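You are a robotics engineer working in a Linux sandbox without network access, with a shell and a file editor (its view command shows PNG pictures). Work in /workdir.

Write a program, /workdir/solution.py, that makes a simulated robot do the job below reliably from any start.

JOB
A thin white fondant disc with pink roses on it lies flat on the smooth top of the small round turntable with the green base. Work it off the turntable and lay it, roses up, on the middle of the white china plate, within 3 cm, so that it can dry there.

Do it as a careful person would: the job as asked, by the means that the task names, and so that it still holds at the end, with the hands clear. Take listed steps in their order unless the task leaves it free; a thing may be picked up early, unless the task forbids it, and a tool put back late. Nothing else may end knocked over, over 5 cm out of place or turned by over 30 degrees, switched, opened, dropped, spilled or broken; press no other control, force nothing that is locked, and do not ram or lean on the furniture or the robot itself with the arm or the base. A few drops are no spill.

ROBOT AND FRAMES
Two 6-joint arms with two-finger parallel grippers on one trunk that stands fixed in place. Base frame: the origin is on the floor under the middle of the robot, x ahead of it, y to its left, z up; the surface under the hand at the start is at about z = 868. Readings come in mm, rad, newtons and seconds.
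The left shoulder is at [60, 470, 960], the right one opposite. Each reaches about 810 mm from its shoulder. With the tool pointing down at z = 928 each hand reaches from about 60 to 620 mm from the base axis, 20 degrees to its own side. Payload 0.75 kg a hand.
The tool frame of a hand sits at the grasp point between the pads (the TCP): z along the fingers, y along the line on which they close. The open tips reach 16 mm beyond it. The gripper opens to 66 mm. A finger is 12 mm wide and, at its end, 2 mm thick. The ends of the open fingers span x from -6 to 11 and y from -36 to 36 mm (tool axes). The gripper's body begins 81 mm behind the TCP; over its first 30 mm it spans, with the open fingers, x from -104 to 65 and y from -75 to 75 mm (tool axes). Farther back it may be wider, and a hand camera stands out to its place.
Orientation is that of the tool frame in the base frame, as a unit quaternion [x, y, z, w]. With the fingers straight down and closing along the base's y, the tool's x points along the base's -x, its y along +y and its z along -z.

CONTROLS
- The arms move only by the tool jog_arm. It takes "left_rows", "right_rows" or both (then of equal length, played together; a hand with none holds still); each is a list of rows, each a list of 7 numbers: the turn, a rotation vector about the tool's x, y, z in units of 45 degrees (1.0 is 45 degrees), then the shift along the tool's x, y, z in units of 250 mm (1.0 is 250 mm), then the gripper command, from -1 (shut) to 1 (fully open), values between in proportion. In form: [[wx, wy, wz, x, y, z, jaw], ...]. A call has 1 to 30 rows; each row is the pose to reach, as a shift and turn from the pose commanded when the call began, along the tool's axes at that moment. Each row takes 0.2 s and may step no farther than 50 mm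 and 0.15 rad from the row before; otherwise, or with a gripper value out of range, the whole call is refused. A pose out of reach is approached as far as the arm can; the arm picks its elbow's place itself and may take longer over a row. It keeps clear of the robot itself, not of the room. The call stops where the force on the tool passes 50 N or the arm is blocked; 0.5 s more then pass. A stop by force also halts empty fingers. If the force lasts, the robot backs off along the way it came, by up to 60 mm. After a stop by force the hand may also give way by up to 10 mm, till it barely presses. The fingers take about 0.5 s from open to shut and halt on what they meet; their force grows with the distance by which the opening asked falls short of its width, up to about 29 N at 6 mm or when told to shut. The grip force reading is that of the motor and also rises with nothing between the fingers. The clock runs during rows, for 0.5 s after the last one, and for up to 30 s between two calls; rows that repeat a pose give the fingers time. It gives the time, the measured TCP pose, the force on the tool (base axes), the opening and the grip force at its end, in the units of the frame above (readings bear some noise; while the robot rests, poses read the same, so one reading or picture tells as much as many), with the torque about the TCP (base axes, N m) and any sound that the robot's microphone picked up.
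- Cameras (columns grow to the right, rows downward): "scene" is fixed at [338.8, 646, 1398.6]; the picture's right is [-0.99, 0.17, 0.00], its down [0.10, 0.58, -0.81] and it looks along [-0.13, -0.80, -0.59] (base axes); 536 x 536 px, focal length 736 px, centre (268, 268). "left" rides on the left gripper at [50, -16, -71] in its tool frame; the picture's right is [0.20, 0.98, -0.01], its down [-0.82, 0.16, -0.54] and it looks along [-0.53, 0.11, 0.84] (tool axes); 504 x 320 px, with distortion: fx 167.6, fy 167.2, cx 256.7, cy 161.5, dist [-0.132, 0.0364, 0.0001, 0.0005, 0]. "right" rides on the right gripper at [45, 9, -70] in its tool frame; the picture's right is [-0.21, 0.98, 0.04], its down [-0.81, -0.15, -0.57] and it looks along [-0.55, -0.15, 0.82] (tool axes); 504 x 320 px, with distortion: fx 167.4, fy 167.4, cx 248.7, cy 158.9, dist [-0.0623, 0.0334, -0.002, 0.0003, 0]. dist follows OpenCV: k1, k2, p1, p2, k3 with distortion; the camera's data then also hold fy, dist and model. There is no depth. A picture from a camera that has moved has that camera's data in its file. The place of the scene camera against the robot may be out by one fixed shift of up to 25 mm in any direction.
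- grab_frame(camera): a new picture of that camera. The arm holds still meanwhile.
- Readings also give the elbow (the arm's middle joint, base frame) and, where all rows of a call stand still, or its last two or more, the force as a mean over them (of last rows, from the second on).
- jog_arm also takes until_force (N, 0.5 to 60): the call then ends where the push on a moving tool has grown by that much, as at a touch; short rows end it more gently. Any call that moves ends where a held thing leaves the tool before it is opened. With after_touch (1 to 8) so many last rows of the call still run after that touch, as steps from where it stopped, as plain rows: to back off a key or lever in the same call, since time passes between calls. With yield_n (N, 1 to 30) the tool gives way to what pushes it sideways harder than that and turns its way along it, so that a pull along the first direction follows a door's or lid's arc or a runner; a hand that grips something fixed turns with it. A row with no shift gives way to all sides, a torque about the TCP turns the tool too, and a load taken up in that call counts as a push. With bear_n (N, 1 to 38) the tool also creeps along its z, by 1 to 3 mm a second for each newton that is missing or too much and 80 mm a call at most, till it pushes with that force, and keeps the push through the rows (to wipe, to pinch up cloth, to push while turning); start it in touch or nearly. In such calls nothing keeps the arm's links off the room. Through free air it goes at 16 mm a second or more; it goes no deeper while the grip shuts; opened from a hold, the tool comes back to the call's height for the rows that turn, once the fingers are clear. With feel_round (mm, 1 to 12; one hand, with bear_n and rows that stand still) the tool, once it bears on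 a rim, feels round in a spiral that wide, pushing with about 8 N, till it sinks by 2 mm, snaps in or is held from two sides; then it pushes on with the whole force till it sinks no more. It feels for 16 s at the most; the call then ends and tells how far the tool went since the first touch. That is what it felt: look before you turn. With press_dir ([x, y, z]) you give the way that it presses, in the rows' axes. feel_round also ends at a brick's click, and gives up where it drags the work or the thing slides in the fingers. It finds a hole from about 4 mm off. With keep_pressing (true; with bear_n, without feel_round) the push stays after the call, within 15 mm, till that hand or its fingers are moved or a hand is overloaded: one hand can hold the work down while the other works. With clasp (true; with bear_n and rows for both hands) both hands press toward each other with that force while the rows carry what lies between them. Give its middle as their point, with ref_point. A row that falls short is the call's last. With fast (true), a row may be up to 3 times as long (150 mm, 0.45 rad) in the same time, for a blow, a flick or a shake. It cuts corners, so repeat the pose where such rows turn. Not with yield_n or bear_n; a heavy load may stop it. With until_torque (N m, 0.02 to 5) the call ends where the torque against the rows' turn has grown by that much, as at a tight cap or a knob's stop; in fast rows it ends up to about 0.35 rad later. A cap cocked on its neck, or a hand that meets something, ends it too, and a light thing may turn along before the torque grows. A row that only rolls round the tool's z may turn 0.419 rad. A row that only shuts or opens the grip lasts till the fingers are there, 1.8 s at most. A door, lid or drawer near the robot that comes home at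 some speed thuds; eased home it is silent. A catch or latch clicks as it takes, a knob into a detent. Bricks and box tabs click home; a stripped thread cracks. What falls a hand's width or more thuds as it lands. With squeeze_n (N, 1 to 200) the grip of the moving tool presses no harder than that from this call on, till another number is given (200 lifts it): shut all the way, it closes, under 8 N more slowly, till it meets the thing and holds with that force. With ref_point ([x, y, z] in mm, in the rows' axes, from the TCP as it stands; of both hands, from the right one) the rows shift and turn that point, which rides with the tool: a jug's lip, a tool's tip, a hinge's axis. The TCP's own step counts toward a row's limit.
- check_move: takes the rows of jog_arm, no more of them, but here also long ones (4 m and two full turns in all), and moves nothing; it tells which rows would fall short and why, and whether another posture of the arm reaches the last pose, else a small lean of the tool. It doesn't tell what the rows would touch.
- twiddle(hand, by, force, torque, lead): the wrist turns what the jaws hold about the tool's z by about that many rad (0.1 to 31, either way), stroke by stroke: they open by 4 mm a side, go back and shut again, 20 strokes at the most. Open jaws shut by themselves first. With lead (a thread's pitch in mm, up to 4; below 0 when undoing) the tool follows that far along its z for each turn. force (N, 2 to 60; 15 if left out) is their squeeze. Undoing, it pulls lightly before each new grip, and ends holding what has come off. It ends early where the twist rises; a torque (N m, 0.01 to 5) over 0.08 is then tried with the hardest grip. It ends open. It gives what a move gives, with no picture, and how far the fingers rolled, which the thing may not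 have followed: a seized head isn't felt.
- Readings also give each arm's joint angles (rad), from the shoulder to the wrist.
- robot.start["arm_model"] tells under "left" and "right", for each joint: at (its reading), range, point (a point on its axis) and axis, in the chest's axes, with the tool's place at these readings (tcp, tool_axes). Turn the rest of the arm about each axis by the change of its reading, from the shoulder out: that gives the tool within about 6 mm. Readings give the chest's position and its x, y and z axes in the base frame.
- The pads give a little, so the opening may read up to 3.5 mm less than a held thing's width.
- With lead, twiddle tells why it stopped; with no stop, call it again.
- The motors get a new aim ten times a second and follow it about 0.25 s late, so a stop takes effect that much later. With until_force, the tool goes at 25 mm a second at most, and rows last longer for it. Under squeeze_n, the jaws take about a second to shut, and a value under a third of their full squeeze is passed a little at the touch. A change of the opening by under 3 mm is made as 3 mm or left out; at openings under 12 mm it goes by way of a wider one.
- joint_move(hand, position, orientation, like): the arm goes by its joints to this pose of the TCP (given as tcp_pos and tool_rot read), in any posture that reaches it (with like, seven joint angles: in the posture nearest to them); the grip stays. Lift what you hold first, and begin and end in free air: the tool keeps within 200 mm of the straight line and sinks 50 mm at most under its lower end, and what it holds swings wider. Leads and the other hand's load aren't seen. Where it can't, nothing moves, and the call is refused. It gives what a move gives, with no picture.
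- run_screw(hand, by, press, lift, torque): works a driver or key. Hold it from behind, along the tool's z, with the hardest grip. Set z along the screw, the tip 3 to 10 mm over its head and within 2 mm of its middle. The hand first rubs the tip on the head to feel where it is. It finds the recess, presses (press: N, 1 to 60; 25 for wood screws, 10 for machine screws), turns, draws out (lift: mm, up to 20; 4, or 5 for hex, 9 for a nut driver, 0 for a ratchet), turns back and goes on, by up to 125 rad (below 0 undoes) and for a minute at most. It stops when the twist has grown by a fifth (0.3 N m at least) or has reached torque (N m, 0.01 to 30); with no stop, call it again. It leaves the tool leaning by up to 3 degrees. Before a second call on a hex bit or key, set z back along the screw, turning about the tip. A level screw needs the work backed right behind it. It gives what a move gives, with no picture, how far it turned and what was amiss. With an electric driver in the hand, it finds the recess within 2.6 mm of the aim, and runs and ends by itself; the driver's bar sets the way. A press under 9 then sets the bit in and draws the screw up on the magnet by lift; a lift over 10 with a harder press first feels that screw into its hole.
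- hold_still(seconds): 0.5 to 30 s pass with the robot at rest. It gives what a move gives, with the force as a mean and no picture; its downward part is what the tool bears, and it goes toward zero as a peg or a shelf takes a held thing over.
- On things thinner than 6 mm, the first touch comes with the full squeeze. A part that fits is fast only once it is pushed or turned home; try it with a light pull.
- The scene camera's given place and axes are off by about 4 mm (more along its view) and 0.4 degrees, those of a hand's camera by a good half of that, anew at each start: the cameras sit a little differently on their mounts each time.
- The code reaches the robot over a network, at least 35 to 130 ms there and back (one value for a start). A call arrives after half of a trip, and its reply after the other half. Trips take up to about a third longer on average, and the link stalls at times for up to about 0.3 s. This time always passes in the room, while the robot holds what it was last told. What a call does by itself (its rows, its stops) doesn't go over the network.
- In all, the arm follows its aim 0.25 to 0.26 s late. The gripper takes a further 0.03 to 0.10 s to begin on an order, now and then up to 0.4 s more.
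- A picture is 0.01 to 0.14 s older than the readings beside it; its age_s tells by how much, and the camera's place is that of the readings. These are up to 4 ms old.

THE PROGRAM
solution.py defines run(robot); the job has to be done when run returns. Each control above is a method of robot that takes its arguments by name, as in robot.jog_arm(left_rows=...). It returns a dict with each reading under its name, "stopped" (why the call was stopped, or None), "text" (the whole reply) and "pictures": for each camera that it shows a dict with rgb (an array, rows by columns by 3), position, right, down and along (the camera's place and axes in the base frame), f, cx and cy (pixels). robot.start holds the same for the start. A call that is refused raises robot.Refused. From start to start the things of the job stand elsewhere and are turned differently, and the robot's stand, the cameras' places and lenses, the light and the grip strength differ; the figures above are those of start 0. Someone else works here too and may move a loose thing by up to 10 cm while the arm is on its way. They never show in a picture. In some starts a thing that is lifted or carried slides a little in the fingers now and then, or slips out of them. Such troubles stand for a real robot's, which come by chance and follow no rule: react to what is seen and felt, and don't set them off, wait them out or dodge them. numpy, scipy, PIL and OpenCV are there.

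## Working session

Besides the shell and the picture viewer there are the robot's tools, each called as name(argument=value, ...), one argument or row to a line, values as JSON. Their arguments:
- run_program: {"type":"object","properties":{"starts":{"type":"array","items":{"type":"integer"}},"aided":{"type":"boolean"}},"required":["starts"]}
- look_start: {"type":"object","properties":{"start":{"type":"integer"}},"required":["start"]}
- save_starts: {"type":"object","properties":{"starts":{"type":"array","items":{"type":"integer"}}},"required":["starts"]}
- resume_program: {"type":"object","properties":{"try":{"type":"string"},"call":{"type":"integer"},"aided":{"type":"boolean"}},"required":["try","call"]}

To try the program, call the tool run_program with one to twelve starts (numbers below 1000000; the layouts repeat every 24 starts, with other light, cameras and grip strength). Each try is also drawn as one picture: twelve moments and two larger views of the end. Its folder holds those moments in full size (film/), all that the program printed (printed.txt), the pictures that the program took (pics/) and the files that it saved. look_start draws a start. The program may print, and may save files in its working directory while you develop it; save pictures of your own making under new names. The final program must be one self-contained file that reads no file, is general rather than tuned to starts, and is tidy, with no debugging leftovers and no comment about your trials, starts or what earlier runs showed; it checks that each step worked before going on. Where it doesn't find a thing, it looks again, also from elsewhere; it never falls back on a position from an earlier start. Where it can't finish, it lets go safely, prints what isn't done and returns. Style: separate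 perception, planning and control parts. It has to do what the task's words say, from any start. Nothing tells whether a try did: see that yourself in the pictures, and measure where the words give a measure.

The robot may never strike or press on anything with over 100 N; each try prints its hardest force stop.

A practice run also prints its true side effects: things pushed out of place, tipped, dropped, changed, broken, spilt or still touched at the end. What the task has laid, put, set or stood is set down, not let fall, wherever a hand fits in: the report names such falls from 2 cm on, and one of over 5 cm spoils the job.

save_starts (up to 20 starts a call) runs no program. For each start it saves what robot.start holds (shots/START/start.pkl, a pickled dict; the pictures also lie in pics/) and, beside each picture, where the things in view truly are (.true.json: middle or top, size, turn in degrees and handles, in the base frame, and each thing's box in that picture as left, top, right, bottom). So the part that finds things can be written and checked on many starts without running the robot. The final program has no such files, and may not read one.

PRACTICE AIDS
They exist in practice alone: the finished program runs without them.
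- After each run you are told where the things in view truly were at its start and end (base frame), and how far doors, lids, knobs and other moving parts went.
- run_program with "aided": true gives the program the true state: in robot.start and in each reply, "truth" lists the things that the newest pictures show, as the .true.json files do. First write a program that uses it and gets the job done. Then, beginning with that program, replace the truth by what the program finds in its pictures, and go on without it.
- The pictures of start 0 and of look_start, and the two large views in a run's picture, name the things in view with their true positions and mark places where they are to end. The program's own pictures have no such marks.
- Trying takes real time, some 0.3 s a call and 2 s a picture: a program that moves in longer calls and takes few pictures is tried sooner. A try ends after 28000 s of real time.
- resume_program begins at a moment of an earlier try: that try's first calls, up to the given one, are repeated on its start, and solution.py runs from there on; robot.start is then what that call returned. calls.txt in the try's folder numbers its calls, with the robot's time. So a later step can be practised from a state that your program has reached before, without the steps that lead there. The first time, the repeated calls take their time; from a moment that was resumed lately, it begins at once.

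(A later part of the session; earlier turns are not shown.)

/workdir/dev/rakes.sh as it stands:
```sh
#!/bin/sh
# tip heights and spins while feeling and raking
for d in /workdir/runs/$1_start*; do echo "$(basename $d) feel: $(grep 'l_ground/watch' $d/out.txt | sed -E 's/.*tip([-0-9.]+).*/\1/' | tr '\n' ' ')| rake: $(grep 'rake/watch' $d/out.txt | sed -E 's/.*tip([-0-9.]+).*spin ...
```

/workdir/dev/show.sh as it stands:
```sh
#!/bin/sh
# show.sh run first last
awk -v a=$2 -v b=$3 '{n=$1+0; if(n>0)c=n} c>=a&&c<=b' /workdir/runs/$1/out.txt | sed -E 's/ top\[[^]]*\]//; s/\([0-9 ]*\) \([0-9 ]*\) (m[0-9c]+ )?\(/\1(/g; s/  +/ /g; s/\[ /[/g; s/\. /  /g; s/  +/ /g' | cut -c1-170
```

```bash
cd /workdir && cp -r src /tmp/src_012 && dev/rakes.sh 012; dev/show.sh 012_start4 22 62 | grep -E "rake|ground|Setb" | sed -E 's/\| .*TRUE/T/; s/tilt 0//'; echo; dev/show.sh 012_start5 14 125 | grep -E "rake|ground|Setb|plan" | sed -E 's/\| .*TRUE/T/; s/tilt 0//; s/ gap.*//; s/look [^ ]* //; s/move [^ ]* /mv/; s/top d//' | cut -c1-110
```

```text
012_start0 feel: 15.5 7.6 -1.4 -1.6 | rake: 25.6(0) 11.2(-0) 1.1(-0) 2.8(1) 3.4(2) 2.4(3) 2.0(3) 
012_start10 feel: 14.2 8.4 -0.8 -0.3 | rake: 26.1(0) 10.2(3) 1.1(3) 1.9(3) 2.5(5) 2.3(8) 2.1(10) 1.5(13) 2.4(14) 1.9(15) 2.0(16) 
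012_start3 feel: 14.3 7.5 0.8 0.8 | rake: 25.9(0) 7.9(3) 3.6(3) 1.5(3) 2.0(3) 2.2(3) 2.3(3) 2.1(3) 2.5(3) 2.0(3) 
012_start4 feel: 17.8 10.3 -0.2 0.2 | rake: 25.8(0) 25.7(0) 12.9(-0) 5.3(-0) 2.8(-0) 1.8(-1) 2.1(-1) 1.7(-2) 3.6(-2) 4.2(-2) 24.7(-2) 10.8(-2) 1.5(-2) 1.9(-3) 2.1(-3) 1.5(-3) 
012_start5 feel: 5.0 8.8 5.7 0.6 0.6 | rake: 12.8(0) 26.6(-7) 7.0(-7) 1.7(-7) 0.5(-7) 1.3(-7) 2.8(-7) 4.4(-7) 4.4(-7) 17.8(-7) 11.8(-7) 4.1(-7) 4.3(-7) 4.0(-7) 4.0(-7) 4.2(-8) 4.1(-8) 3.6(-9) 3.5(-9) 3.5(-10) 3.6(-9) 3.5(-10) 3.4(-10) 3.5(-11) 3.5(-12) 3.3(-12
012_start6 feel: 18.0 6.8 -2.3 -2.5 | rake: 26.8(0) 12.2(-1) 1.8(-1) -0.4(-0) 1.2(1) 2.3(1) 3.0(1) 2.4(1) 
012_start7 feel: 14.6 7.5 0.9 1.0 | rake: 29.1(0) 10.6(3) -0.5(3) 2.1(3) 1.2(3) 2.1(3) 3.0(3) 3.3(3) 2.6(4) 2.6(4) 2.5(4) 
012_start8 feel: 15.8 8.8 -0.6 -0.5 | rake: 24.4(0) 9.2(-0) 1.7(-0) 1.4(0) 1.2(10) 2.1(12) 3.0(14) 1.1(15) 
 plan_grasp {'raked': False} (1.54, (0, 27, -1, 1))
 24 move ng_to_rim/rake [56.7 -9.8 26.6] err [1.1 1.7 0.2] gap 30.0
 26 look rake/watch dt top d [10.1 -5.9] oh-31.4 tip25.7 corr [-0.4 -0.6 0.4] T d[10 -7 8.]  spin 0.0
 27 move ke/feel_ground [57.1 -8.9 17.6] err [1.8 1.5 1.3] gap 30.0
 29 look l_ground/watch dt top d [10.1 -5.9] oh-31.4 tip17.8 corr [0 0 0.6] T d[10 -7 8.]  spin 0.0
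 30 move ke/feel_ground [57.1 -8.8 9.6] err [1.4 0.1 2.7] gap 30.0
 32 look l_ground/watch dt top d [10.1 -5.9] oh-31.5 tip10.3 corr [0.1 -0 -0.2] T d[10 -7 8.]  spin 0.0
 35 look l_ground/watch dt top d [10.1 -5.9] oh-31.5 tip-0.2 corr [-0.4 -0.2 0.4] T d[10 -7 8.]  spin 0.2
 38 look l_ground/watch dt top d [10 -6.] oh-31.5 tip0.2 corr [0.1 0.2 0.1] T d[10 -7 8.]  spin -0.7
 39 move l_ground/shift [59.5 -8.7 16.1] err [1 0.6 2.3] gap 30.0
 40 move ng_to_rim/rake [56.6 -9.8 11.6] err [0.1 1.7 3.4] gap 30.0
 42 look rake/watch dt top d [10 -6.] oh-31.5 tip12.9 corr [0.1 -0.1 -0.4] T d[10 -7 8.]  spin -0.4
 43 move ng_to_rim/rake [56.6 -9.8 3.3] err [1.9 -0.2 3.7] gap 30.0
 45 look rake/watch dt top d [10 -5.9] oh-31.5 tip5.3 corr [-0 0.2 0 ] T d[10 -7 8.]  spin -0.4
 46 move ng_to_rim/rake [45.6 -8.9 3.3] err [0.4 0.8 1 ] gap 30.0
 48 look rake/watch dt top d [6.3 -4.5] oh-35.4 tip2.8 corr [-0.1 0 0.2] T d[7 -6 8.]  spin -0.8
 49 move ng_to_rim/rake [30.9 -7.7 3.3] err [-0.9 1.2 0.2] gap 30.0
 51 look rake/watch dt top d [-9.7 -2.6] oh-33.1 tip1.8 corr [0.2 -0.1 -0.1] T d[-9 -4 8.]  spin -1.1
 52 move ng_to_rim/rake [14.8 -6.4 3.3] err [0.8 0 0.6] gap 30.0
 54 look rake/watch dt top d [-24.1 -2.6] oh-18.9 tip2.1 corr [0 -0.5 -0.2] T d[-24 -3 8.]  spin -1.4
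 55 move ng_to_rim/rake [0.5 -5.3 3.3] err [1.6 0.5 0.3] gap 30.0
 57 look rake/watch dt top d [-37.4 -0.4] oh-5.8 tip1.7 corr [0.2 -0 -0.3] T d[-38 -1 8.]  spin -2.3
 58 move ng_to_rim/rake [-12.9 -4.2 3.3] err [0.4 -0.3 2.1] gap 30.0
 60 look rake/watch dpt top d [-50.9 -0.1] oh7.8 tip3.6 corr [0.3 -0 -0.3] T d[-52 -1 8.]  spin -2.3
 61 move ng_to_rim/rake [-23.7 -3.3 3.3] err [-1.3 -0.5 2.7] gap 30.0

 15 mv[61.5 47.6 27.8] err [0.5 -0.5 -12.8]
 17 dpt  [20.7 27.3] oh-11.2 tip12.8 corr [0.5 -0.1 0.7] T d[21 27 8.]  spin 0.0
 18 mv[47.7 -24.3 18.8] err [-0 -1.5 -11.8]
 20 dpt  [2.6 -19.7] oh-25.9 tip5.0 corr [0.5 2 0.7] T d[3 -20 8.]  spin -7.5
Setback: the disc is not where it was expected
 plan_grasp {'raked': False} (1.89, (-7, 27, -1, 1))
 plan_raking {} (array([-8.2, 3.3, -4.7]), array([4.3, -1.8, -8.8]))
 32 mv[44.7 -37.3 27.3] err [0.2 -1 0.4]
 34 t  [2.3 -20 ] oh-25.5 tip26.6 corr [-1.2 1.4 1.4] T d[2 -20 8.]  spin -7.5
 35 mv[45.5 -36.5 18.3] err [-0.1 0.4 -6.7]
 37 dt  [2 -19.6] oh-25.9 tip8.8 corr [0.5 -0.4 -0.5] T d[2 -20 8.]  spin -7.5
 38 mv[45.3 -36 10.3] err [0.1 -0.3 -2.6]
 40 dt  [1.7 -19.5] oh-26.0 tip5.7 corr [-0.3 -0.2 0.3] T d[2 -20 8.]  spin -7.5
 43 dt  [1.6 -19.5] oh-26.0 tip0.6 corr [-0.3 0 -0 ] T d[2 -20 8.]  spin -7.4
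 46 dt  [1.5 -19.4] oh-26.1 tip0.6 corr [-0.5 -0.3 0.1] T d[2 -20 8.]  spin -6.9
 47 mv[45.4 -36.6 16.4] err [0.2 -2 1.6]
 48 mv[43.9 -36.6 12.3] err [0.4 -0.8 -2.8]
 50 dt  [1.4 -19.3] oh-25.9 tip7.0 corr [0.3 0.1 -0.1] T d[2 -20 8.]  spin -7.6
 51 mv[43.8 -36.6 4 ] err [-0.1 -0.3 0.1]
 53 dt  [1.4 -19.3] oh-25.9 tip1.7 corr [-0.1 0.1 -0.1] T d[2 -20 8.]  spin -7.6
 54 mv[33.4 -32.5 4 ] err [0 -0 -0.9]
 56 dt  [-1.8 -18.2] oh-26.9 tip0.5 corr [0.4 -0.3 -0.3] T d[-2 -19 8.]  spin -7.6
 57 mv[20.2 -27.1 4 ] err [-0.2 -0.3 -0.3]
 59 dt  [-14.9 -13.1] oh-25.4 tip1.3 corr [0.3 -0.3 -0.1] T d[-15 -13 8.]  spin -7.7
 60 mv[7.1 -21.8 4 ] err [0.9 -0.1 1.3]
 62 dt  [-26.5 -8.4] oh-17.5 tip2.8 corr [-0 -0.8 -0.1] T d[-27 -8 8.]  spin -7.9
 63 mv[-4.4 -17.1 4 ] err [1.8 1.2 2.8]
 65 dt  [-34.5 -4 ] oh-10.6 tip4.4 corr [0.4 -0.1 -0 ] T d[-35 -4 8.]  spin -7.9
 66 mv[-12.8 -13.7 4 ] err [0.8 1 2.8]
 68 dt  [-35.1 -3.4] oh-10.0 tip4.4 corr [0.1 0.5 0.1] T d[-36 -3 8.]  spin -7.9
Setback: the disc did not stay between the fingertips
 plan_grasp {'raked': False} (1.29, (7, 27, -1, 1))
 plan_raking {} (array([-9.3, -1.4, -3.4]), array([3.4, 0.5, -9.4]))
 80 mv[10 3.1 26.6] err [-0.6 -1.2 -8.3]
 82 dpt  [-35.2 -3.3] oh-10.0 tip17.8 corr [-0.7 -0.2 1.2] T d[-36 -3 8.]  spin -7.9
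 83 mv[9.8 3.3 11.6] err [0.4 -0.4 1.7]
 85 dpt  [-35.3 -3.2] oh-9.8 tip11.8 corr [0.1 -0.3 0.2] T d[-36 -3 8.]  spin -7.9
 86 mv[9.6 3.4 2.6] err [-0.3 -0.1 3.1]
 88 dpt  [-35.2 -3.1] oh-10.0 tip4.1 corr [0 0.1 0 ] T d[-36 -3 8.]  spin -7.9
 89 mv[-1 1.5 2.6] err [0.2 -1.3 3.2]
 91 dpt  [-36.2 -3.2] oh-9.0 tip4.3 corr [0.3 0 0.2] T d[-37 -3 8.]  spin -7.7
 92 mv[-12.9 -0.3 2.6] err [-0.2 -0.1 3.2]
 94 dt  [-45.4 -3.9] oh0.2 tip4.0 corr [0.4 -0.1 -0.2] T d[-46 -4 8.]  spin -7.7
 95 mv[-22 -1.6 2.6] err [1.1 -1.1 3 ]
 97 dt  [-52.1 -5.8] oh7.1 tip4.0 corr [0 0.1 0 ] T d[-53 -6 8.]  spin -7.4
 98 mv[-26.2 -2.3 2.6] err [0.1 -1 3.1]
100 dt  [-57.2 -6.2] oh12.2 tip4.2 corr [0.2 0.1 0.2] T d[-59 -6 8.]  spin -8.0
101 mv[-26.2 -2.3 2.6] err [0.2 -0.6 3.2]
103 dt  [-57.1 -5.6] oh12.1 tip4.1 corr [-0.2 -0.1 0 ] T d[-58 -6 8.]  spin -8.6
104 mv[-26.2 -2.1 2.6] err [1.1 0.8 3 ]
106 dt  [-56.5 -4.4] oh11.4 tip3.6 corr [-0.1 0.1 -0.3] T d[-58 -5 8.]  spin -9.5
107 mv[-26.3 -1.2 2.6] err [1.2 0.2 2.5]
109 dt  [-56.5 -4 ] oh11.3 tip3.5 corr [-0.2 0 0 ] T d[-58 -4 8.]  spin -9.7
110 mv[-26.3 -0.8 2.6] err [1.2 0.3 2.1]
112 dt  [-56.3 -3.6] oh11.1 tip3.5 corr [0.1 -0.1 0.5] T d[-57 -4 8.]  spin -10.2
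113 mv[-26.4 -0.5 2.6] err [-0.2 -1 2.9]
115 dt  [-57.5 -4.4] oh12.3 tip3.6 corr [0.3 -0.1 -0.2] T d[-59 -5 8.]  spin -9.3
116 mv[-26.3 -0.8 2.6] err [0.1 0 2.6]
118 dt  [-57.5 -3.6] oh12.3 tip3.5 corr [-0.3 0.1 0 ] T d[-59 -4 8.]  spin -10.0
119 mv[-26.4 -0.1 2.6] err [0 -0.4 2.5]
121 dt  [-57.3 -3.6] oh12.1 tip3.4 corr [0.3 -0 -0.1] T d[-59 -4 8.]  spin -10.1
122 mv[-26.4 -0.1 2.6] err [1.1 1.6 2.5]
124 dt  [-56.4 -1.8] oh11.1 tip3.5 corr [-0.3 0 0 ] T d[-58 -2 8.]  spin -11.8
125 mv[-26.5 1.3 2.6] err [1.5 1.1 2.4]
```

```bash
cd /workdir && ls && ls dev src && wc -l src/*.py && cat src/00_head.py
```

```text
dev
pics
runs
shots
solution.py
src
start0
dev:
M.npy
_all.py
base.py
build.sh
cam.py
crop.py
ed.py
exp.py
h0.png
hooks.py
kin.py
lib.py
m0.png
m1.png
mkset.py
mont.py
rakes.sh
reach.py
replay.py
show.sh
summ.py
t_carve.py
t_err.py
t_est.py
t_est2.py
t_find.py
t_fing.py
t_hand.py
t_lag.py
t_m.py
t_plan.py
t_pnp.py
t_prof.py
t_round.py
t_score.py
tmpl.py
track.py
v.png

src:
00_head.py
10_perc.py
20_est.py
30_plan.py
40_ctl.py
50_job.py
  163 src/00_head.py
  320 src/10_perc.py
  331 src/20_est.py
  253 src/30_plan.py
  125 src/40_ctl.py
  292 src/50_job.py
 1484 total
"""Move a fondant disc from an icing turntable to the middle of a china plate.

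The fingertips rake the disc until it stands out over the turntable's rim. The hand
then takes it by its faces, carries it low to the plate and lets it down far edge first.

Parts: geometry, perception (marks and rims in pictures), estimation (one fit of
the things' places and of the cameras' errors), planning (kinematics and hand
poses), control (slack-compensated arm moves) and the job's steps.
Units: mm, rad, N; places are in the base frame unless said otherwise.
"""
import contextlib
import itertools
from collections import namedtuple

import cv2
import numpy as np
from scipy import ndimage
from scipy.spatial.transform import Rotation

# ---------------------------------------------------------------------------
# What the things and the hand look like
# ---------------------------------------------------------------------------

# Middles of the painted roses and of their leaves, in disc radii, seen from above.
ROSES = np.array([[-0.127, 0.633], [0.361, 0.230], [-0.365, -0.103],
                  [0.383, -0.434], [-0.216, -0.635]])
LEAVES = np.array([[-0.335, 0.503], [0.165, 0.383], [-0.222, -0.303],
                   [0.508, -0.213], [0.035, -0.639]])
MARKS = np.vstack([ROSES, LEAVES])
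ROSE_RADIUS = 0.165

DISC_RADIUS = 33.0                 # about; each size is measured anew
DISC_THICKNESS = 4.4
TOP_WALL = 8.0                     # thickness of the turntable's top
TOP_RINGS = (0.308, 0.564, 0.82)   # its guide rings, in its radii
PLATE_WALL = 2.0                   # thickness of the plate's rim
PLATE_BELOW_TOP = 29.0             # the plate's rim under the turntable's top
PLATE_DEPTH = 13.0                 # its floor under its rim
PLATE_FLOOR = 0.6                  # the level part of it, in its radii
PLATE_HEIGHT = 20.0                # its rim over the table
RIM_NOISE = {"top": 0.8, "plate": 1.5}   # pixels

TIPS = np.array([3.9, 0.0, 16.0])  # the point between the fingertips, in the tool's frame
TIP_HALF_WIDTH = 4.8
# A finger's outline as its hand's camera sees it, from its tip's middle with y outward.
FINGER_EDGES = np.array([[[8.8, 10.8, -20], [4.7, 2.4, 0]], [[4.7, 0, 0], [-4.7, 0, 0]],
                         [[-4.7, 0, 0], [-11.9, 1.9, -20]]])
FULL_GAP = 66.0
DECK_FRONT, DECK_TOP = 170.0, 833.0   # the deck on which the arms stand

UP = np.array([0.0, 0.0, 1.0])


# ---------------------------------------------------------------------------
# Geometry
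# ---------------------------------------------------------------------------

Pose = namedtuple("Pose", "place axes")   # of a hand: the point between its fingertips


def turn(vector):
    """Rotation matrix of a rotation vector."""
    x, y, z = vector
    angle = np.sqrt(x * x + y * y + z * z)
    if angle < 1e-12:
        return np.eye(3)
    k = np.array([[0, -z, y], [z, 0, -x], [-y, x, 0]]) / angle
    return np.eye(3) + np.sin(angle) * k + (1 - np.cos(angle)) * (k @ k)


def turn_vector(matrix):
    return Rotation.from_matrix(matrix).as_rotvec()


def along(heading):
    """Level unit vector of a heading."""
    return np.array([np.cos(heading), np.sin(heading), 0.0])


def heading_of(vector):
    return float(np.arctan2(vector[1], vector[0]))


def wrapped(angle):
    return (angle + np.pi) % (2 * np.pi) - np.pi


def length(vectors):
    return np.linalg.norm(vectors, axis=-1)


def unit(vectors):
    return vectors / np.maximum(length(vectors), 1e-9)[..., None]


def level(vector):
    return np.array([vector[0], vector[1], 0.0])


def circle(centre, radius, angles):
    return centre + radius * np.stack([np.cos(angles), np.sin(angles), 0 * angles], -1)


def between(start, end, share):
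    """The pose at that share of the straight way from one pose to another."""
    return Pose(start.place + share * (end.place - start.place),
                turn(share * turn_vector(end.axes @ start.axes.T)) @ start.axes)


def separation(start, end):
    """The distance and the angle between two poses."""
    return length(end.place - start.place), length(turn_vector(end.axes @ start.axes.T))


def fingertips(pose, gap):
    """The four corners of the fingers' ends."""
    corners = itertools.product((-TIP_HALF_WIDTH, TIP_HALF_WIDTH), (-gap / 2 - 1, gap / 2 + 1), [0])
    return pose.place + np.array(list(corners)) @ pose.axes.T


class Linkage:
    """The kinematics of one arm, from the model that the robot gives."""

    def __init__(self, start, side):
        model, chest = start["arm_model"][side], np.array(start["chest position"], float)
        self.joints = np.flatnonzero(length(np.array(model["axis"])) > 0.5)
        self.zero = np.array(model["at"])[self.joints]
        self.lowest, self.highest = np.array(model["range"])[self.joints].T
        self.points = np.array(model["point"])[self.joints] + chest
        self.hinges = unit(np.array(model["axis"])[self.joints])
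        self.shoulder = self.points[1]
        axes = Rotation.from_matrix(np.transpose(model["tool_axes"])).as_matrix()
        self.hand = Pose(model["tcp"] + chest + axes @ TIPS, axes)

    def forward(self, angles):
        """The hand's pose, and a point and the axis of each joint."""
        axes, shift, points, hinges = np.eye(3), np.zeros(3), [], []
        for point, hinge, angle in zip(self.points, self.hinges, angles - self.zero):
            points.append(axes @ point + shift)
            hinges.append(axes @ hinge)
            axes = axes @ turn(hinge * angle)
            shift = points[-1] - axes @ point
        pose = Pose(axes @ self.hand.place + shift, axes @ self.hand.axes)
        return pose, np.array(points), np.array(hinges)

    def pose(self, angles):
        return self.forward(angles)[0]

    def angles_for(self, pose, near):
        """The joint angles next to near that give the pose, or None."""
        angles, lever = near, 200.0
        for _ in range(25):
            now, points, hinges = self.forward(angles)
            miss = np.r_[pose.place - now.place, lever * turn_vector(pose.axes @ now.axes.T)]
            if length(miss) < 0.03:
                return angles
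            slopes = np.vstack([np.cross(hinges, now.place - points).T, lever * hinges.T])
            step = np.linalg.solve(slopes.T @ slopes + 9 * np.eye(len(angles)), slopes.T @ miss)
            angles = np.clip(angles + step * min(1, 0.4 / np.abs(step).max()),
                             self.lowest, self.highest)
        return None
```

```bash
cd /workdir && cat src/40_ctl.py src/50_job.py
```

```text
# ---------------------------------------------------------------------------
# Control
# ---------------------------------------------------------------------------

class Setback(Exception):
    """A step did not work; the job takes a fresh look and goes on from there."""


class Arm:
    """One arm, moved along paths of joint angles.

    A joint comes to rest short of its aim by its slack, and off it by its sag. Both are learnt
    from every move and added to the aims.
    """

    SLACK = np.array([4.5, 18, 10, 4, 5, 5]) / 1000

    def __init__(self, robot, side):
        self.robot, self.side = robot, side
        self.linkage = Linkage(robot.start, side)
        self._read(robot.start)
        self.aim, self.wanted_gap = self.angles, FULL_GAP
        self.lags = np.column_stack([0 * self.SLACK, self.SLACK])
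        self.lag_covs = np.array([np.diag([0.008, 0.3 * slack]) ** 2 for slack in self.SLACK])

    def _read(self, reply):
        axes = Rotation.from_quat(reply[self.side + "_tool_rot"]).as_matrix()
        pose = Pose(reply[self.side + "_tcp_pos"] + axes @ TIPS, axes)
        rounded = np.array(reply[self.side + "_joint angles"])[self.linkage.joints]
        exact = self.linkage.angles_for(pose, rounded)
        self.angles = rounded if exact is None else exact
        self.gap = reply[self.side + "_finger_gap"]

    def grip(self, gap, **options):
        """Open or shut the fingers to that gap, with the arm at rest."""
        self.wanted_gap = gap
        self._jog([self.aim] * 3, **options)

    def follow(self, path, learn=True):
        """Pass through the joint angles of the path; raises Setback if the arm is stopped."""
        stations, ways = [self.angles], []
        for angles in path:
            moves = np.abs(angles - stations[-1]) > 0.0008
            ways.append(np.sign(angles - stations[-1]) * moves)
            stations.append(np.where(moves, angles, stations[-1]))
        last_way = np.zeros(len(self.angles))
        for way in ways:
            last_way = np.where(way, way, last_way)
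        aims, way = [], last_way
        for station, next_way in zip(stations[::-1], [last_way] + ways[::-1]):
            way = np.where(next_way, next_way, way)
            aims.insert(0, np.where(way, station - self.lags[:, 0] + way * self.lags[:, 1], self.aim))
        self._jog(aims)
        if learn:
            self._learn(last_way, np.abs(self.angles - stations[0]))

    def swing(self, angles):
        """Go by the joints to these angles, into another posture."""
        pose, like = self.linkage.pose(angles), np.zeros(7)
        like[self.linkage.joints] = angles
        self._call(self.robot.joint_move, angles, hand=self.side, position=tcp_of(pose).tolist(),
                   orientation=Rotation.from_matrix(pose.axes).as_quat().tolist(), like=like.tolist())

    def _learn(self, ways, travels):
        self.lag_covs[:, 0, 0] += (0.001 + 0.005 * min(travels.max(), 1)) ** 2
        for joint in np.flatnonzero(ways):
            slope, cov = np.array([1, -ways[joint]]), self.lag_covs[joint]
            spread = np.sqrt(slope @ cov @ slope + 0.0018 ** 2)
            gain = cov @ slope / spread ** 2
            news = self.angles[joint] - self.aim[joint] - slope @ self.lags[joint]
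            self.lags[joint] += gain * np.clip(news, -2 * spread, 2 * spread)
            cov -= np.outer(gain, slope @ cov)

    def _jog(self, aims, **options):
        steps = [self.aim]
        for aim in aims:
            distance, angle = separation(self.linkage.pose(steps[-1]), self.linkage.pose(aim))
            steps.extend(np.linspace(steps[-1], aim, 2 + int(max(distance / 44, angle / 0.13)))[1:])
        for first in range(1, len(steps), 30):
            part, origin = steps[first:first + 30], self.linkage.pose(self.aim)
            rows = [[*(turn_vector(origin.axes.T @ pose.axes) / (np.pi / 4)).tolist(),
                     *(origin.axes.T @ (tcp_of(pose) - tcp_of(origin)) / 250).tolist(),
                     2 * self.wanted_gap / FULL_GAP - 1] for pose in map(self.linkage.pose, part)]
            self._call(self.robot.jog_arm, part[-1], **{self.side + "_rows": rows}, **options)

    def _call(self, control, aim, **arguments):
        try:
            reply = control(**arguments)
        except self.robot.Refused as refusal:
            raise Setback(f"a move of the {self.side} arm was refused: {refusal}") from refusal
        self._read(reply)
        self.aim = aim
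        strayed = separation(self.linkage.pose(aim), self.linkage.pose(self.angles))[0] > 45
        if reply["stopped"] or strayed or "out of reach" in reply["text"]:
            self.aim = self.angles - self.lags[:, 0]
            self.lag_covs[:, 0, 0] += self.SLACK ** 2
            raise Setback(f"the {self.side} arm stopped: {reply['stopped'] or 'short of its aim'}")


def tcp_of(pose):
    return pose.place - pose.axes @ TIPS


def straight_path(model, start, end, angles, step):
    """Joint angles along the straight way between two poses, in steps that shorten at its end."""
    distance, angle = separation(start, end)
    count = int(np.pi / 2 * max(distance, 250 * angle) / step) + 1
    path = []
    for share in np.sin(np.pi / 2 * np.arange(1, count + 1) / count):
        angles = model.angles_for(between(start, end, share), angles)
        if angles is None:
            raise Setback("a pose is out of the arm's reach")
        path.append(angles)
    return path


def draw_back(arm):
    """Raise an idle arm's hand and bring it near its shoulder, out of the way and of the view."""
    start, shoulder = arm.linkage.pose(arm.angles), arm.linkage.shoulder
    outward = level(start.place - shoulder)
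    height = max(start.place[2] + 20, shoulder[2] + 190)
    end = Pose(level(shoulder) + min(260, length(outward)) * unit(outward) + height * UP, start.axes)
    arm.follow(straight_path(arm.linkage, start, end, arm.angles, 30))


# ---------------------------------------------------------------------------
# The job
# ---------------------------------------------------------------------------

STEPS = 20
SQUEEZE = 6.0            # N
CENTRED = 24.0           # the disc is left where it lies if it is this near the plate's middle

Sighting = namedtuple("Sighting", "by_hand by_either")   # the names of the things seen


class Job:
    def __init__(self, robot):
        self.robot = robot
        self.arms = [Arm(robot, side) for side in ("left", "right")]
        self.arm = self.survey = self.grasp = None
        self.felt, self.hover = None, RAKE_HOVER

    def do(self):
        """Work till the disc lies on the plate's middle; raises Setback if that fails."""
        self.find_things()
        trouble = "the disc is not on the middle of the plate"
        for _ in range(STEPS):
            try:
                if self.next_step():
                    return
            except Setback as setback:
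                trouble = str(setback)
                print("Setback:", trouble)
                self.back_off()
        if self.holds():
            self.lay("top")
        raise Setback(trouble)

    def next_step(self):
        """Do what the disc's place calls for; tells whether it lies where it should."""
        survey = self.survey
        if self.holds():
            self.lay("plate")
            return False
        self.find_disc()
        if survey.rest == "plate" and survey.off_centre < CENTRED:
            return True
        if survey.rest == "table":
            raise Setback("the disc lies on the table")
        self.use_arm_nearest(survey.top if survey.rest == "top" else survey.plate)
        self.come_near()
        if survey.rest == "plate":
            self.rake(lambda: survey.plate)
        else:
            self.bring_to_rim()
            self.take()
        return False

    # Looking and moving

    def picture(self, camera):
        return Picture(self.robot.grab_frame(camera=camera)["pictures"][camera])

    def look(self, fingers=False):
        """Bring the survey up to date; tells what was seen."""
        by_scene = self.survey.see_from_scene(self.picture("scene"))
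        picture = self.picture(self.arm.side)
        if fingers:
            self.survey.see_fingers(picture, self.arm.angles, self.arm.gap)
        by_hand = self.survey.see_from_hand(picture, self.arm.angles)
        return Sighting(by_hand, by_hand | by_scene)

    def watch(self, within=7):
        """Look, and make sure that the hand knows its place and that the disc is in its own."""
        expected, sighting = self.survey.disc, self.look()
        if "disc" not in sighting.by_either or not sighting.by_hand & {"disc", self.survey.rest}:
            raise Setback("the cameras have lost sight of the disc")
        if length(level(self.survey.disc - expected)) > within:
            raise Setback("the disc is not where it was expected")

    @property
    def hand(self):
        return self.survey.hand(self.arm.angles)

    def tip_height(self):
        return self.survey.hover(fingertips(self.hand, RAKE_GAP))

    def move(self, pose, step=28):
        """Go straight to a true pose, by at most step mm in a row."""
        self.arm.follow(straight_path(self.survey, self.hand, pose, self.arm.angles, step))

    def shift(self, vector, step=28):
        self.move(self.hand._replace(place=self.hand.place + vector), step)

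    def reach(self, pose, bend=1):
        """Go to a true pose in free air, with the wrist bent to that side."""
        if bend * self.arm.angles[4] < 0:
            angles = plan_swing(self.survey, pose, self.arm.angles)
            if angles is None:
                raise Setback("the wrist has no room to bend over")
            self.arm.swing(angles)
        self.move(pose)

    def back_off(self):
        """Draw the fingers out along their length and raise them, as far as the arm can."""
        clear = self.survey.height("top") + 65
        with contextlib.suppress(Setback):
            if self.hand.place[2] < clear - 25:
                self.shift(-30 * self.hand.axes[:, 2], 10)
        with contextlib.suppress(Setback):
            if self.hand.place[2] < clear - 5:
                self.shift((clear - self.hand.place[2]) * UP, 15)

    # Finding

    def find_things(self):
        """Find the turntable, the disc and the plate."""
        height = min(arm.linkage.hand.place[2] for arm in self.arms) - 130
        for arm, picture in self.overviews():
            sight = first_sight(picture, height)
            if sight:
                break
        else:
            raise Setback("the disc, the turntable and the plate were not all found")
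        self.survey = Survey(sight)
        if arm:
            self.use_arm_nearest(arm.linkage.shoulder)
            self.survey.see_from_hand(picture, arm.angles)
        else:
            self.survey.see_from_scene(picture)
            self.use_arm_nearest(self.survey.top)

    def overviews(self):
        """Pictures of the workplace from one place after another, each with the arm that took it."""
        yield None, Picture(self.robot.start["pictures"]["scene"])
        for arm in self.arms:
            yield arm, Picture(self.robot.start["pictures"][arm.side])
        for arm in self.arms:
            draw_back(arm)
        for _ in range(2):
            yield None, self.picture("scene")
            for arm in self.arms:
                yield arm, self.picture(arm.side)

    def use_arm_nearest(self, point):
        arm, idle = sorted(self.arms, key=lambda arm: length(arm.linkage.shoulder - point))
        if arm is not self.arm:
            self.arm, self.felt = arm, None
            self.survey.use_arm(arm.linkage, arm.angles)
            draw_back(idle)

    def look_around(self, spot, distance):
        """Look at a spot from one side after another; yields what is seen from each."""
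        for facing in np.radians([180, 135, 225]):
            pose = plan_view(self.survey, spot, distance, self.arm.angles, facing)
            if pose is not None:
                self.reach(pose)
                yield self.look(fingers=True)

    def find_disc(self):
        """Look for the disc from where the hand is, then from over the turntable and the plate."""
        survey = self.survey
        spots = survey.disc, (survey.top + survey.plate) / 2, survey.plate
        sightings = itertools.chain([self.look()], *(self.look_around(spot, 160) for spot in spots))
        if not any("disc" in sighting.by_either for sighting in sightings):
            raise Setback("the disc is not to be seen")

    def come_near(self):
        """Bring the hand down over the disc, no farther at a time than its camera bears out."""
        if self.arm.gap < RAKE_GAP - 5:
            self.arm.grip(FULL_GAP)
        for distance in (100, 50) if self.survey.hand_placed else (160, 100, 50):
            sightings = self.look_around(self.survey.disc, distance)
            if not any("disc" in sighting.by_hand for sighting in sightings):
                raise Setback("the hand's camera does not show the disc")

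    # Raking

    def bring_to_rim(self):
        survey = self.survey
        if (survey.overhang > BITE + 3
                and plan_grasp(survey, self.arm.angles, raked=True)[0] < 8):
            return
        grasp = plan_grasp(survey, self.arm.angles, raked=False)[1]
        if grasp is None:
            raise Setback("the turntable's rim and the plate are not both in reach")
        self.rake(lambda: rim_spot(survey, grasp.heading))

    def rake(self, goal):
        """Slide the disc by its edge to goal(), with two fingertips that clear what it lies on."""
        survey = self.survey
        way, distance = unit(level(goal() - survey.disc)), rake_distance(survey)
        axes = plan_raking(survey, heading_of(way), goal(), self.arm.angles)
        if axes is None:
            raise Setback("the disc's far side is out of reach")

        def behind(height):
            return hovering(survey, survey.disc - (distance + RUN_UP) * way, axes, height)

        self.arm.grip(RAKE_GAP)
        self.move(behind(25))
        self.watch()
        if self.felt != survey.rest:
            self.feel_ground(free_spot(survey, axes, behind(0).place), axes)
        for height, step in ((10, 12), (self.hover, 4)):
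            self.move(behind(height), step)
            self.watch()
        for stroke in [2] + [13] * 14:
            push = plan_stroke(survey, goal(), way, stroke)
            if push is None:
                break
            self.move(hovering(survey, survey.disc + push - distance * way, axes, self.hover), 5)
            survey.note_push(push)
            self.watch(within=20)
            if length(level(survey.disc - distance * way - self.hand.place)) > 6:
                self.hover = max(self.hover - 0.7, 0)
                raise Setback("the disc did not stay between the fingertips")
        self.shift(-6 * way + 4 * UP, 5)
        self.shift(55 * UP)

    def feel_ground(self, spot, axes):
        """Lower the fingertips beside the disc till they stand, to learn their true height."""
        survey = self.survey
        for height in (16, 8):
            self.move(hovering(survey, spot, axes, height), height)
            self.watch()
        start, heights = self.hand, [self.tip_height()]
        stations = [survey.angles_for(Pose(start.place - (heights[0] + depth) * UP, start.axes),
                                      self.arm.angles) for depth in (2.5, 6, 9.5, 13)]
        for angles in itertools.takewhile(lambda station: station is not None, stations):
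            self.arm.follow([angles], learn=False)
            self.watch()
            heights.append(self.tip_height())
            if heights[-2] - heights[-1] < 0.7:
                survey.note_touch(self.arm.angles, RAKE_GAP)
                self.felt = survey.rest
                self.shift(14 * UP, 8)
                return
        raise Setback("the fingertips did not come to stand beside the disc")

    # Taking and laying

    def take(self):
        """Take the overhanging disc by its faces and lift it."""
        survey = self.survey
        self.watch()
        grasp = plan_grasp(survey, self.arm.angles, raked=True)[1]
        if grasp is None or survey.overhang < BITE:
            raise Setback("the disc does not overhang where the hand can take it")
        self.reach(taking_poses(survey, grasp, survey.disc)["high"], grasp.bend)
        self.arm.grip(TAKE_GAP)
        for name, step in (("above", 20), ("before", 12), ("under", 6), ("tilted", 5)):
            expected = survey.disc
            if "disc" not in self.look().by_either or length(survey.disc - expected) > 7:
                raise Setback("the disc is not where it was expected")
            poses = taking_poses(survey, grasp, survey.disc)
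            self.move(poses[name], step)
        survey.held, self.grasp = True, grasp
        self.arm.grip(0, squeeze_n=SQUEEZE)
        self.check_hold()
        self.move(poses["lifted"], 8)

    def holds(self):
        self.survey.held = self.survey.held and 0.5 < self.arm.gap < 2 * DISC_THICKNESS
        return self.survey.held

    def check_hold(self):
        if not self.holds():
            raise Setback("the disc is not between the fingers")

    def lay(self, rest):
        """Carry the disc to that rest, land its far edge there and let the near edge down."""
        survey = self.survey
        self.look()
        grasp = plan_laying(survey, self.grasp, rest, self.arm.angles)[1]
        if grasp is None:
            raise Setback(f"the {rest} is out of reach")
        self.grasp, poses = grasp, laying_poses(survey, grasp, rest)
        for name, step in (("high", 24), ("above", 12), ("landed", 5)):
            self.move(poses[name], step)
            self.check_hold()
            seen, planned = self.look().by_either, poses[name]
            poses = laying_poses(survey, grasp, rest)
            if rest not in seen or separation(planned, poses[name])[0] > 8:
                raise Setback(f"the {rest} is not where it was expected")
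        self.arm.grip(LOOSE_GAP)
        for name, step in (("steep", 12), ("rolling", 18), ("rolled", 18), ("out", 5), ("away", 15)):
            self.move(poses[name], step)


def run(robot):
    try:
        Job(robot).do()
        print("The disc lies on the middle of the plate.")
    except Setback as setback:
        print("Not done:", setback)
```

```bash
cd /workdir && cat src/20_est.py
```

```text
# ---------------------------------------------------------------------------
# Estimation
# ---------------------------------------------------------------------------

Rim = namedtuple("Rim", "thing share angles pixels normals")   # share: of the thing's radius
View = namedtuple("View", "aimed windows")   # aimed() gives the picture as the belief places it


class Belief:
    """A Gaussian over named groups of numbers, kept by an iterated Kalman filter."""

    def __init__(self, **groups):
        self.slices, means, spreads = {}, [], []
        for name, (mean, spread) in groups.items():
            self.slices[name] = slice(len(means), len(means) + len(spread))
            means.extend(np.broadcast_to(mean, len(spread)))
            spreads.extend(spread)
        self.mean = np.array(means, float)
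        self.cov = np.diag(np.square(spreads, dtype=float))

    def __getitem__(self, name):
        return self.mean[self.slices[name]]

    def save(self):
        return self.mean.copy(), self.cov.copy()

    def restore(self, saved):
        self.mean, self.cov = saved[0].copy(), saved[1].copy()

    def loosen(self, name, spread):
        part = self.slices[name]
        self.cov[part, part] += np.diag(np.square(np.broadcast_to(spread, len(self[name]))))

    def forget(self, name, spread):
        part = self.slices[name]
        self.mean[part], self.cov[part], self.cov[:, part] = 0, 0, 0
        self.loosen(name, spread)

    def supposing(self, **changes):
        """As save(), with each named group shifted and loosened by its (shift, spread)."""
        present = self.save()
        for name, (shift, spread) in changes.items():
            self[name][:] += shift
            self.loosen(name, spread)
        supposed = self.save()
        self.restore(present)
        return supposed

    def fit(self, misses, prior=None, outlier=2.0):
        """Make misses(), given in standard deviations, small; returns how unlikely that was.

        prior is the belief as saved before this evidence; the present one if left out.
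        """
        prior_mean, prior_cov = prior or self.save()
        firmness = np.linalg.inv(prior_cov)
        for _ in range(2):
            start, slopes = misses(), []
            for index in range(len(self.mean)):
                self.mean[index] += 1e-5
                slopes.append((misses() - start) / 1e-5)
                self.mean[index] -= 1e-5
            slopes, weights = np.array(slopes), np.ones(len(start))
            for _ in range(6):
                total = firmness + (slopes * weights) @ slopes.T
                step = np.linalg.solve(total, firmness @ (prior_mean - self.mean)
                                       - slopes @ (weights * start))
                weights = 1 / (1 + ((start + step @ slopes) / outlier) ** 2)
            self.mean += step
        self.cov = np.linalg.inv(total)
        return (self.mean - prior_mean) @ firmness @ (self.mean - prior_mean)


def first_sight(picture, height):
    """The disc, the turntable's top and the plate as one picture shows them, or None.

    height is a first guess at the disc's; the disc's usual size then gives its distance.
    """
    disc = find_disc(picture, height, DISC_RADIUS * np.array([0.6, 1.5]))
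    if disc is None:
        return None
    face = picture.place + (disc[0] - picture.place) * DISC_RADIUS / disc[1]
    top = find_round(picture, face - DISC_THICKNESS * UP, 75,
                     DISC_RADIUS * np.array([1.9, 2.9]), TOP_WALL)
    if top is None:
        return None
    plate = find_round(picture, top[0] - PLATE_BELOW_TOP * UP, 480,
                       DISC_RADIUS * np.array([2.6, 3.4]), PLATE_WALL, avoid=top)
    return plate and ((face, disc[2]), top, plate)


class Survey:
    """Where the things and the working hand truly are, as all pictures so far tell it.

    The disc rests on the turntable's "top", on the "plate" or on the "table".
    """

    ARM_ERRORS = dict(joints=[0.02] * 3 + [0.035] * 3, shift=[30] * 3, twist=[0.015] * 3,
                      mount=[2.4] * 3)

    def __init__(self, sight):
        (face, yaw), top, plate = sight
        self.rest, self.held = "top", False
        self.linkage = self.angles = None
        self.hand_placed = False
        self.belief = Belief(
            top=([*top[0], top[1]], [80, 80, 80, 10]),
            plate=([*plate[0], plate[1]], [80, 80, 80, 10]),
            disc=([face[0], face[1], DISC_THICKNESS, yaw], [80, 80, 0.3, 0.2]),
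            disc_radius=(DISC_RADIUS, [2.5]),
            scene_shift=(0, [12, 12, 12]), scene_twist=(0, [0.005] * 3),
            **{name: (0, spread) for name, spread in self.ARM_ERRORS.items()})
        self.belief.fit(lambda: np.array([(self.top[2] - self.plate[2] - PLATE_BELOW_TOP) / 5]))

    def use_arm(self, linkage, angles):
        """Make that arm's hand, of whose errors nothing is known yet, the working hand."""
        self.linkage, self.angles, self.hand_placed = linkage, angles, False
        for name, spread in self.ARM_ERRORS.items():
            self.belief.forget(name, spread)
        read = linkage.pose(angles).place
        self.belief.fit(lambda: (self.hand(angles).place - read) / 6)

    top = property(lambda self: self.belief["top"][:3].copy())
    top_radius = property(lambda self: self.belief["top"][3])
    plate = property(lambda self: self.belief["plate"][:3].copy())
    plate_radius = property(lambda self: self.belief["plate"][3])
    disc_radius = property(lambda self: self.belief["disc_radius"][0])

    @property
    def disc(self):
        """The middle of the disc's painted face."""
        return self.belief["disc"][:3] + self.height(self.rest) * UP

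    @property
    def overhang(self):
        return length(level(self.disc - self.top)) + self.disc_radius - self.top_radius

    @property
    def off_centre(self):
        return length(level(self.disc - self.plate))

    def height(self, rest):
        if rest == "top":
            return self.top[2]
        return self.plate[2] - (PLATE_DEPTH if rest == "plate" else PLATE_HEIGHT)

    def hover(self, points):
        """The least height of the points over what the disc rests on."""
        ground = self.height(self.rest)
        if self.rest == "plate":
            outward = length((points - self.plate)[:, :2]) / self.plate_radius
            ground += np.interp(outward, [PLATE_FLOOR, 1], [0, PLATE_DEPTH])
        return (points[:, 2] - ground).min()

    def rest_under(self, point):
        if length(level(point - self.top)) < self.top_radius:
            return "top"
        return "plate" if length(level(point - self.plate)) < self.plate_radius else "table"

    def hand(self, angles):
        """The hand's true pose at these joint readings."""
        pose = self.linkage.pose(angles + self.belief["joints"])
        return Pose(pose.place + self.belief["shift"], pose.axes @ turn(self.belief["twist"]))

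    def angles_for(self, pose, near):
        """The joint readings next to near at which the hand truly has the pose, or None."""
        pose = Pose(pose.place - self.belief["shift"], pose.axes @ turn(-self.belief["twist"]))
        angles = self.linkage.angles_for(pose, near + self.belief["joints"])
        return None if angles is None else angles - self.belief["joints"]

    def note_touch(self, angles, gap):
        """The fingertips stand on what the disc rests on."""
        self.belief.fit(lambda: np.array([self.hover(fingertips(self.hand(angles), gap)) / 0.2]),
                        outlier=np.inf)

    def note_push(self, shift):
        """The disc should have slid that far, and what it rests on may have stirred."""
        self.belief["disc"][:2] += shift[:2]
        self.belief.loosen("disc", [10, 10, self.rest == "plate", 0.3])
        if self.rest != "table":
            self.belief.loosen(self.rest, [1, 1, 0, 0])

    def see_fingers(self, picture, angles, gap):
        """Learn from the fingers' outlines in a hand's picture where its camera sits."""
        read = self.linkage.pose(angles)
        shares = np.linspace(0.2, 0.8, 6)[:, None]
        outline = FINGER_EDGES[:, :1] + shares * np.diff(FINGER_EDGES, axis=1) + [0, gap / 2, 0]

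        def placed(points):
            return read.place + (points - self.belief["mount"]) @ read.axes.T

        fingers = [(edges.reshape(-1, 3), *measure_finger(picture, placed(edges)))
                   for edges in (outline, outline * [1, -1, 1])]
        self.belief.fit(lambda: np.concatenate(
            [((picture.project(placed(points[shown])) - pixels) * normals).sum(1) / 0.6
             for points, shown, pixels, normals in fingers]), outlier=1.0)

    def see_from_scene(self, picture):
        """Take in a picture of the scene camera; returns the names of the things that it shows."""
        place, axes = picture.place, picture.axes

        def aimed():
            picture.place = place + self.belief["scene_shift"]
            picture.axes = turn(self.belief["scene_twist"]) @ axes
            return picture

        view = View(aimed, (4, 2))
        for name, wall in (("top", TOP_WALL), ("plate", PLATE_WALL)):
            self.belief.loosen(name, [0.3, 0.3, 0, 0])
            thing = self.belief[name]
            found = find_round(aimed(), thing[:3], 130, (thing[3], thing[3]), wall)
            if found is not None and length(found[0] - thing[:3]) > 5:
                moved = {name: ([*(found[0] - thing[:3]), 0], [20, 20, 0, 0])}
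                self._choose(view, NO_MARKS, self.belief.save(), self.belief.supposing(**moved))
        return self._see(view, *self._find_disc(aimed()), dict(scene_shift=(0, 5)))

    def see_from_hand(self, picture, angles):
        """Take in a picture of the hand's camera; returns the names of the things that it shows."""
        read = self.linkage.pose(angles)
        place, axes = read.axes.T @ (picture.place - read.place), read.axes.T @ picture.axes

        def aimed():
            hand = self.hand(angles)
            picture.place = hand.place + hand.axes @ (place + self.belief["mount"])
            picture.axes = hand.axes @ axes
            return picture

        distance, angle = separation(self.linkage.pose(self.angles), read)
        self.belief.loosen("shift", 0.7 + 0.008 * distance + 4 * angle)
        self.belief.loosen("twist", 0.003 + 0.00002 * distance + 0.01 * angle)
        self.angles = angles
        if self.hand_placed:
            rest, match = self._find_disc(aimed())
        else:
            rest, match = self.rest, find_disc(aimed(), self.disc[2],
                                               self.disc_radius * np.array([0.6, 1.7]))
            self.hand_placed = match is not None
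        return self._see(View(aimed, (8, 4, 2)), rest, match, dict(shift=(0, 15), twist=(0, 0.03)))

    def _find_disc(self, picture):
        """What the disc rests on and its match in the picture, or twice None."""
        rests = sorted(("top", "plate", "table"), key=lambda name: name != self.rest)
        for rest in [] if self.held else rests:
            match = find_disc(picture, self.height(rest) + DISC_THICKNESS,
                              self.disc_radius * np.array([0.82, 1.2]),
                              expected=(self.disc, self.belief["disc"][3]))
            if match and self.rest_under(match[0]) == rest:
                return rest, match
        return None, None

    def _see(self, view, rest, match, camera_off):
        """Fit a picture; returns the names of the things that it shows.

        A disc far from its expected place has been moved, unless the rims tell that the camera is off.
        """
        marks = NO_MARKS
        if match:
            middle, radius, yaw = match
            marks = measure_marks(view.aimed(), middle, disc_axes(radius, yaw))
            change = [*level(middle - self.disc), wrapped(yaw - self.belief["disc"][3])]
            moved = self.belief.supposing(disc=(change, [30, 30, 3 * (rest != "top"), 0.5]))
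            if rest != self.rest or abs(change[3]) > 0.5:
                self.rest = rest
                self.belief.restore(moved)
            elif self._surprise(view, marks) > 25:
                self._choose(view, marks, moved, self.belief.supposing(**camera_off))
        seen = {rim.thing for rim in self._fit(view, marks) if len(rim.angles)}
        return seen | {"disc"} if match else seen

    def _surprise(self, view, marks):
        before = self.belief.save()
        surprise = self.belief.fit(lambda: self._misses(view.aimed(), marks, []), outlier=np.inf)
        self.belief.restore(before)
        return surprise

    def _choose(self, view, marks, usual, unusual):
        """Adopt the usual belief, unless clearly more points of the rims bear out the other."""
        supports = []
        for supposed in (usual, unusual):
            self.belief.restore(supposed)
            supports.append(sum(len(rim.angles) for rim in self._fit(view, marks)))
        self.belief.restore(unusual if supports[1] > supports[0] + 10 else usual)

    def _fit(self, view, marks):
        """Fit the disc's marks first, then the rims too, sought within ever narrower windows."""
        prior, rims = self.belief.save(), []

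        def misses():
            return self._misses(view.aimed(), marks, rims)

        self.belief.fit(misses, prior, outlier=np.inf)
        for window in view.windows:
            rims = self._measure_rims(view.aimed(), window)
            self.belief.fit(misses, prior, outlier=1.0)
        rims = [self._confirmed(view.aimed(), rim) for rim in self._measure_rims(view.aimed(), 4)]
        self.belief.fit(misses, prior)
        return rims

    def _misses(self, picture, marks, rims):
        axes = disc_axes(self.disc_radius, self.belief["disc"][3])
        expected = picture.project(self.disc + MARKS[marks.numbers] @ axes)
        return np.concatenate([(expected - marks.pixels).ravel() / marks.noise]
                              + [self._rim_misses(picture, rim) / RIM_NOISE[rim.thing] for rim in rims])

    def _measure_rims(self, picture, window):
        """The plate's rim, the far rim of the turntable's top and, when near, its guide rings."""
        rings = TOP_RINGS if window < 5 and length(picture.place - self.top) < 300 else ()
        rims = []
        for name, share in [("plate", 1), ("top", 1)] + [("top", ring) for ring in rings]:
            centre, radius = self.belief[name][:3], share * self.belief[name][3]
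            angles = np.linspace(0, 2 * np.pi, int(72 * share), endpoint=False)
            points = circle(centre, radius, angles)
            usable = length((points - self.disc)[:, :2]) > self.disc_radius + 10
            if name == "top" and share == 1:
                usable &= ((points - picture.place) * unit(points - centre)).sum(1) > -8
            rims.append(Rim(name, share, *measure_rim(picture, centre, radius, angles[usable],
                                                      window, line=share < 1)))
        return rims

    def _rim_misses(self, picture, rim):
        thing = self.belief[rim.thing]
        expected = picture.project(circle(thing[:3], rim.share * thing[3], rim.angles))
        return ((expected - rim.pixels) * rim.normals).sum(1)

    def _confirmed(self, picture, rim):
        """The points that lie on the rim's circle; none unless they are many and most."""
        keep = np.abs(self._rim_misses(picture, rim)) < 1.1
        keep &= keep.sum() >= max(7, 0.55 * len(keep))
        return rim._replace(angles=rim.angles[keep], pixels=rim.pixels[keep],
                            normals=rim.normals[keep])
```

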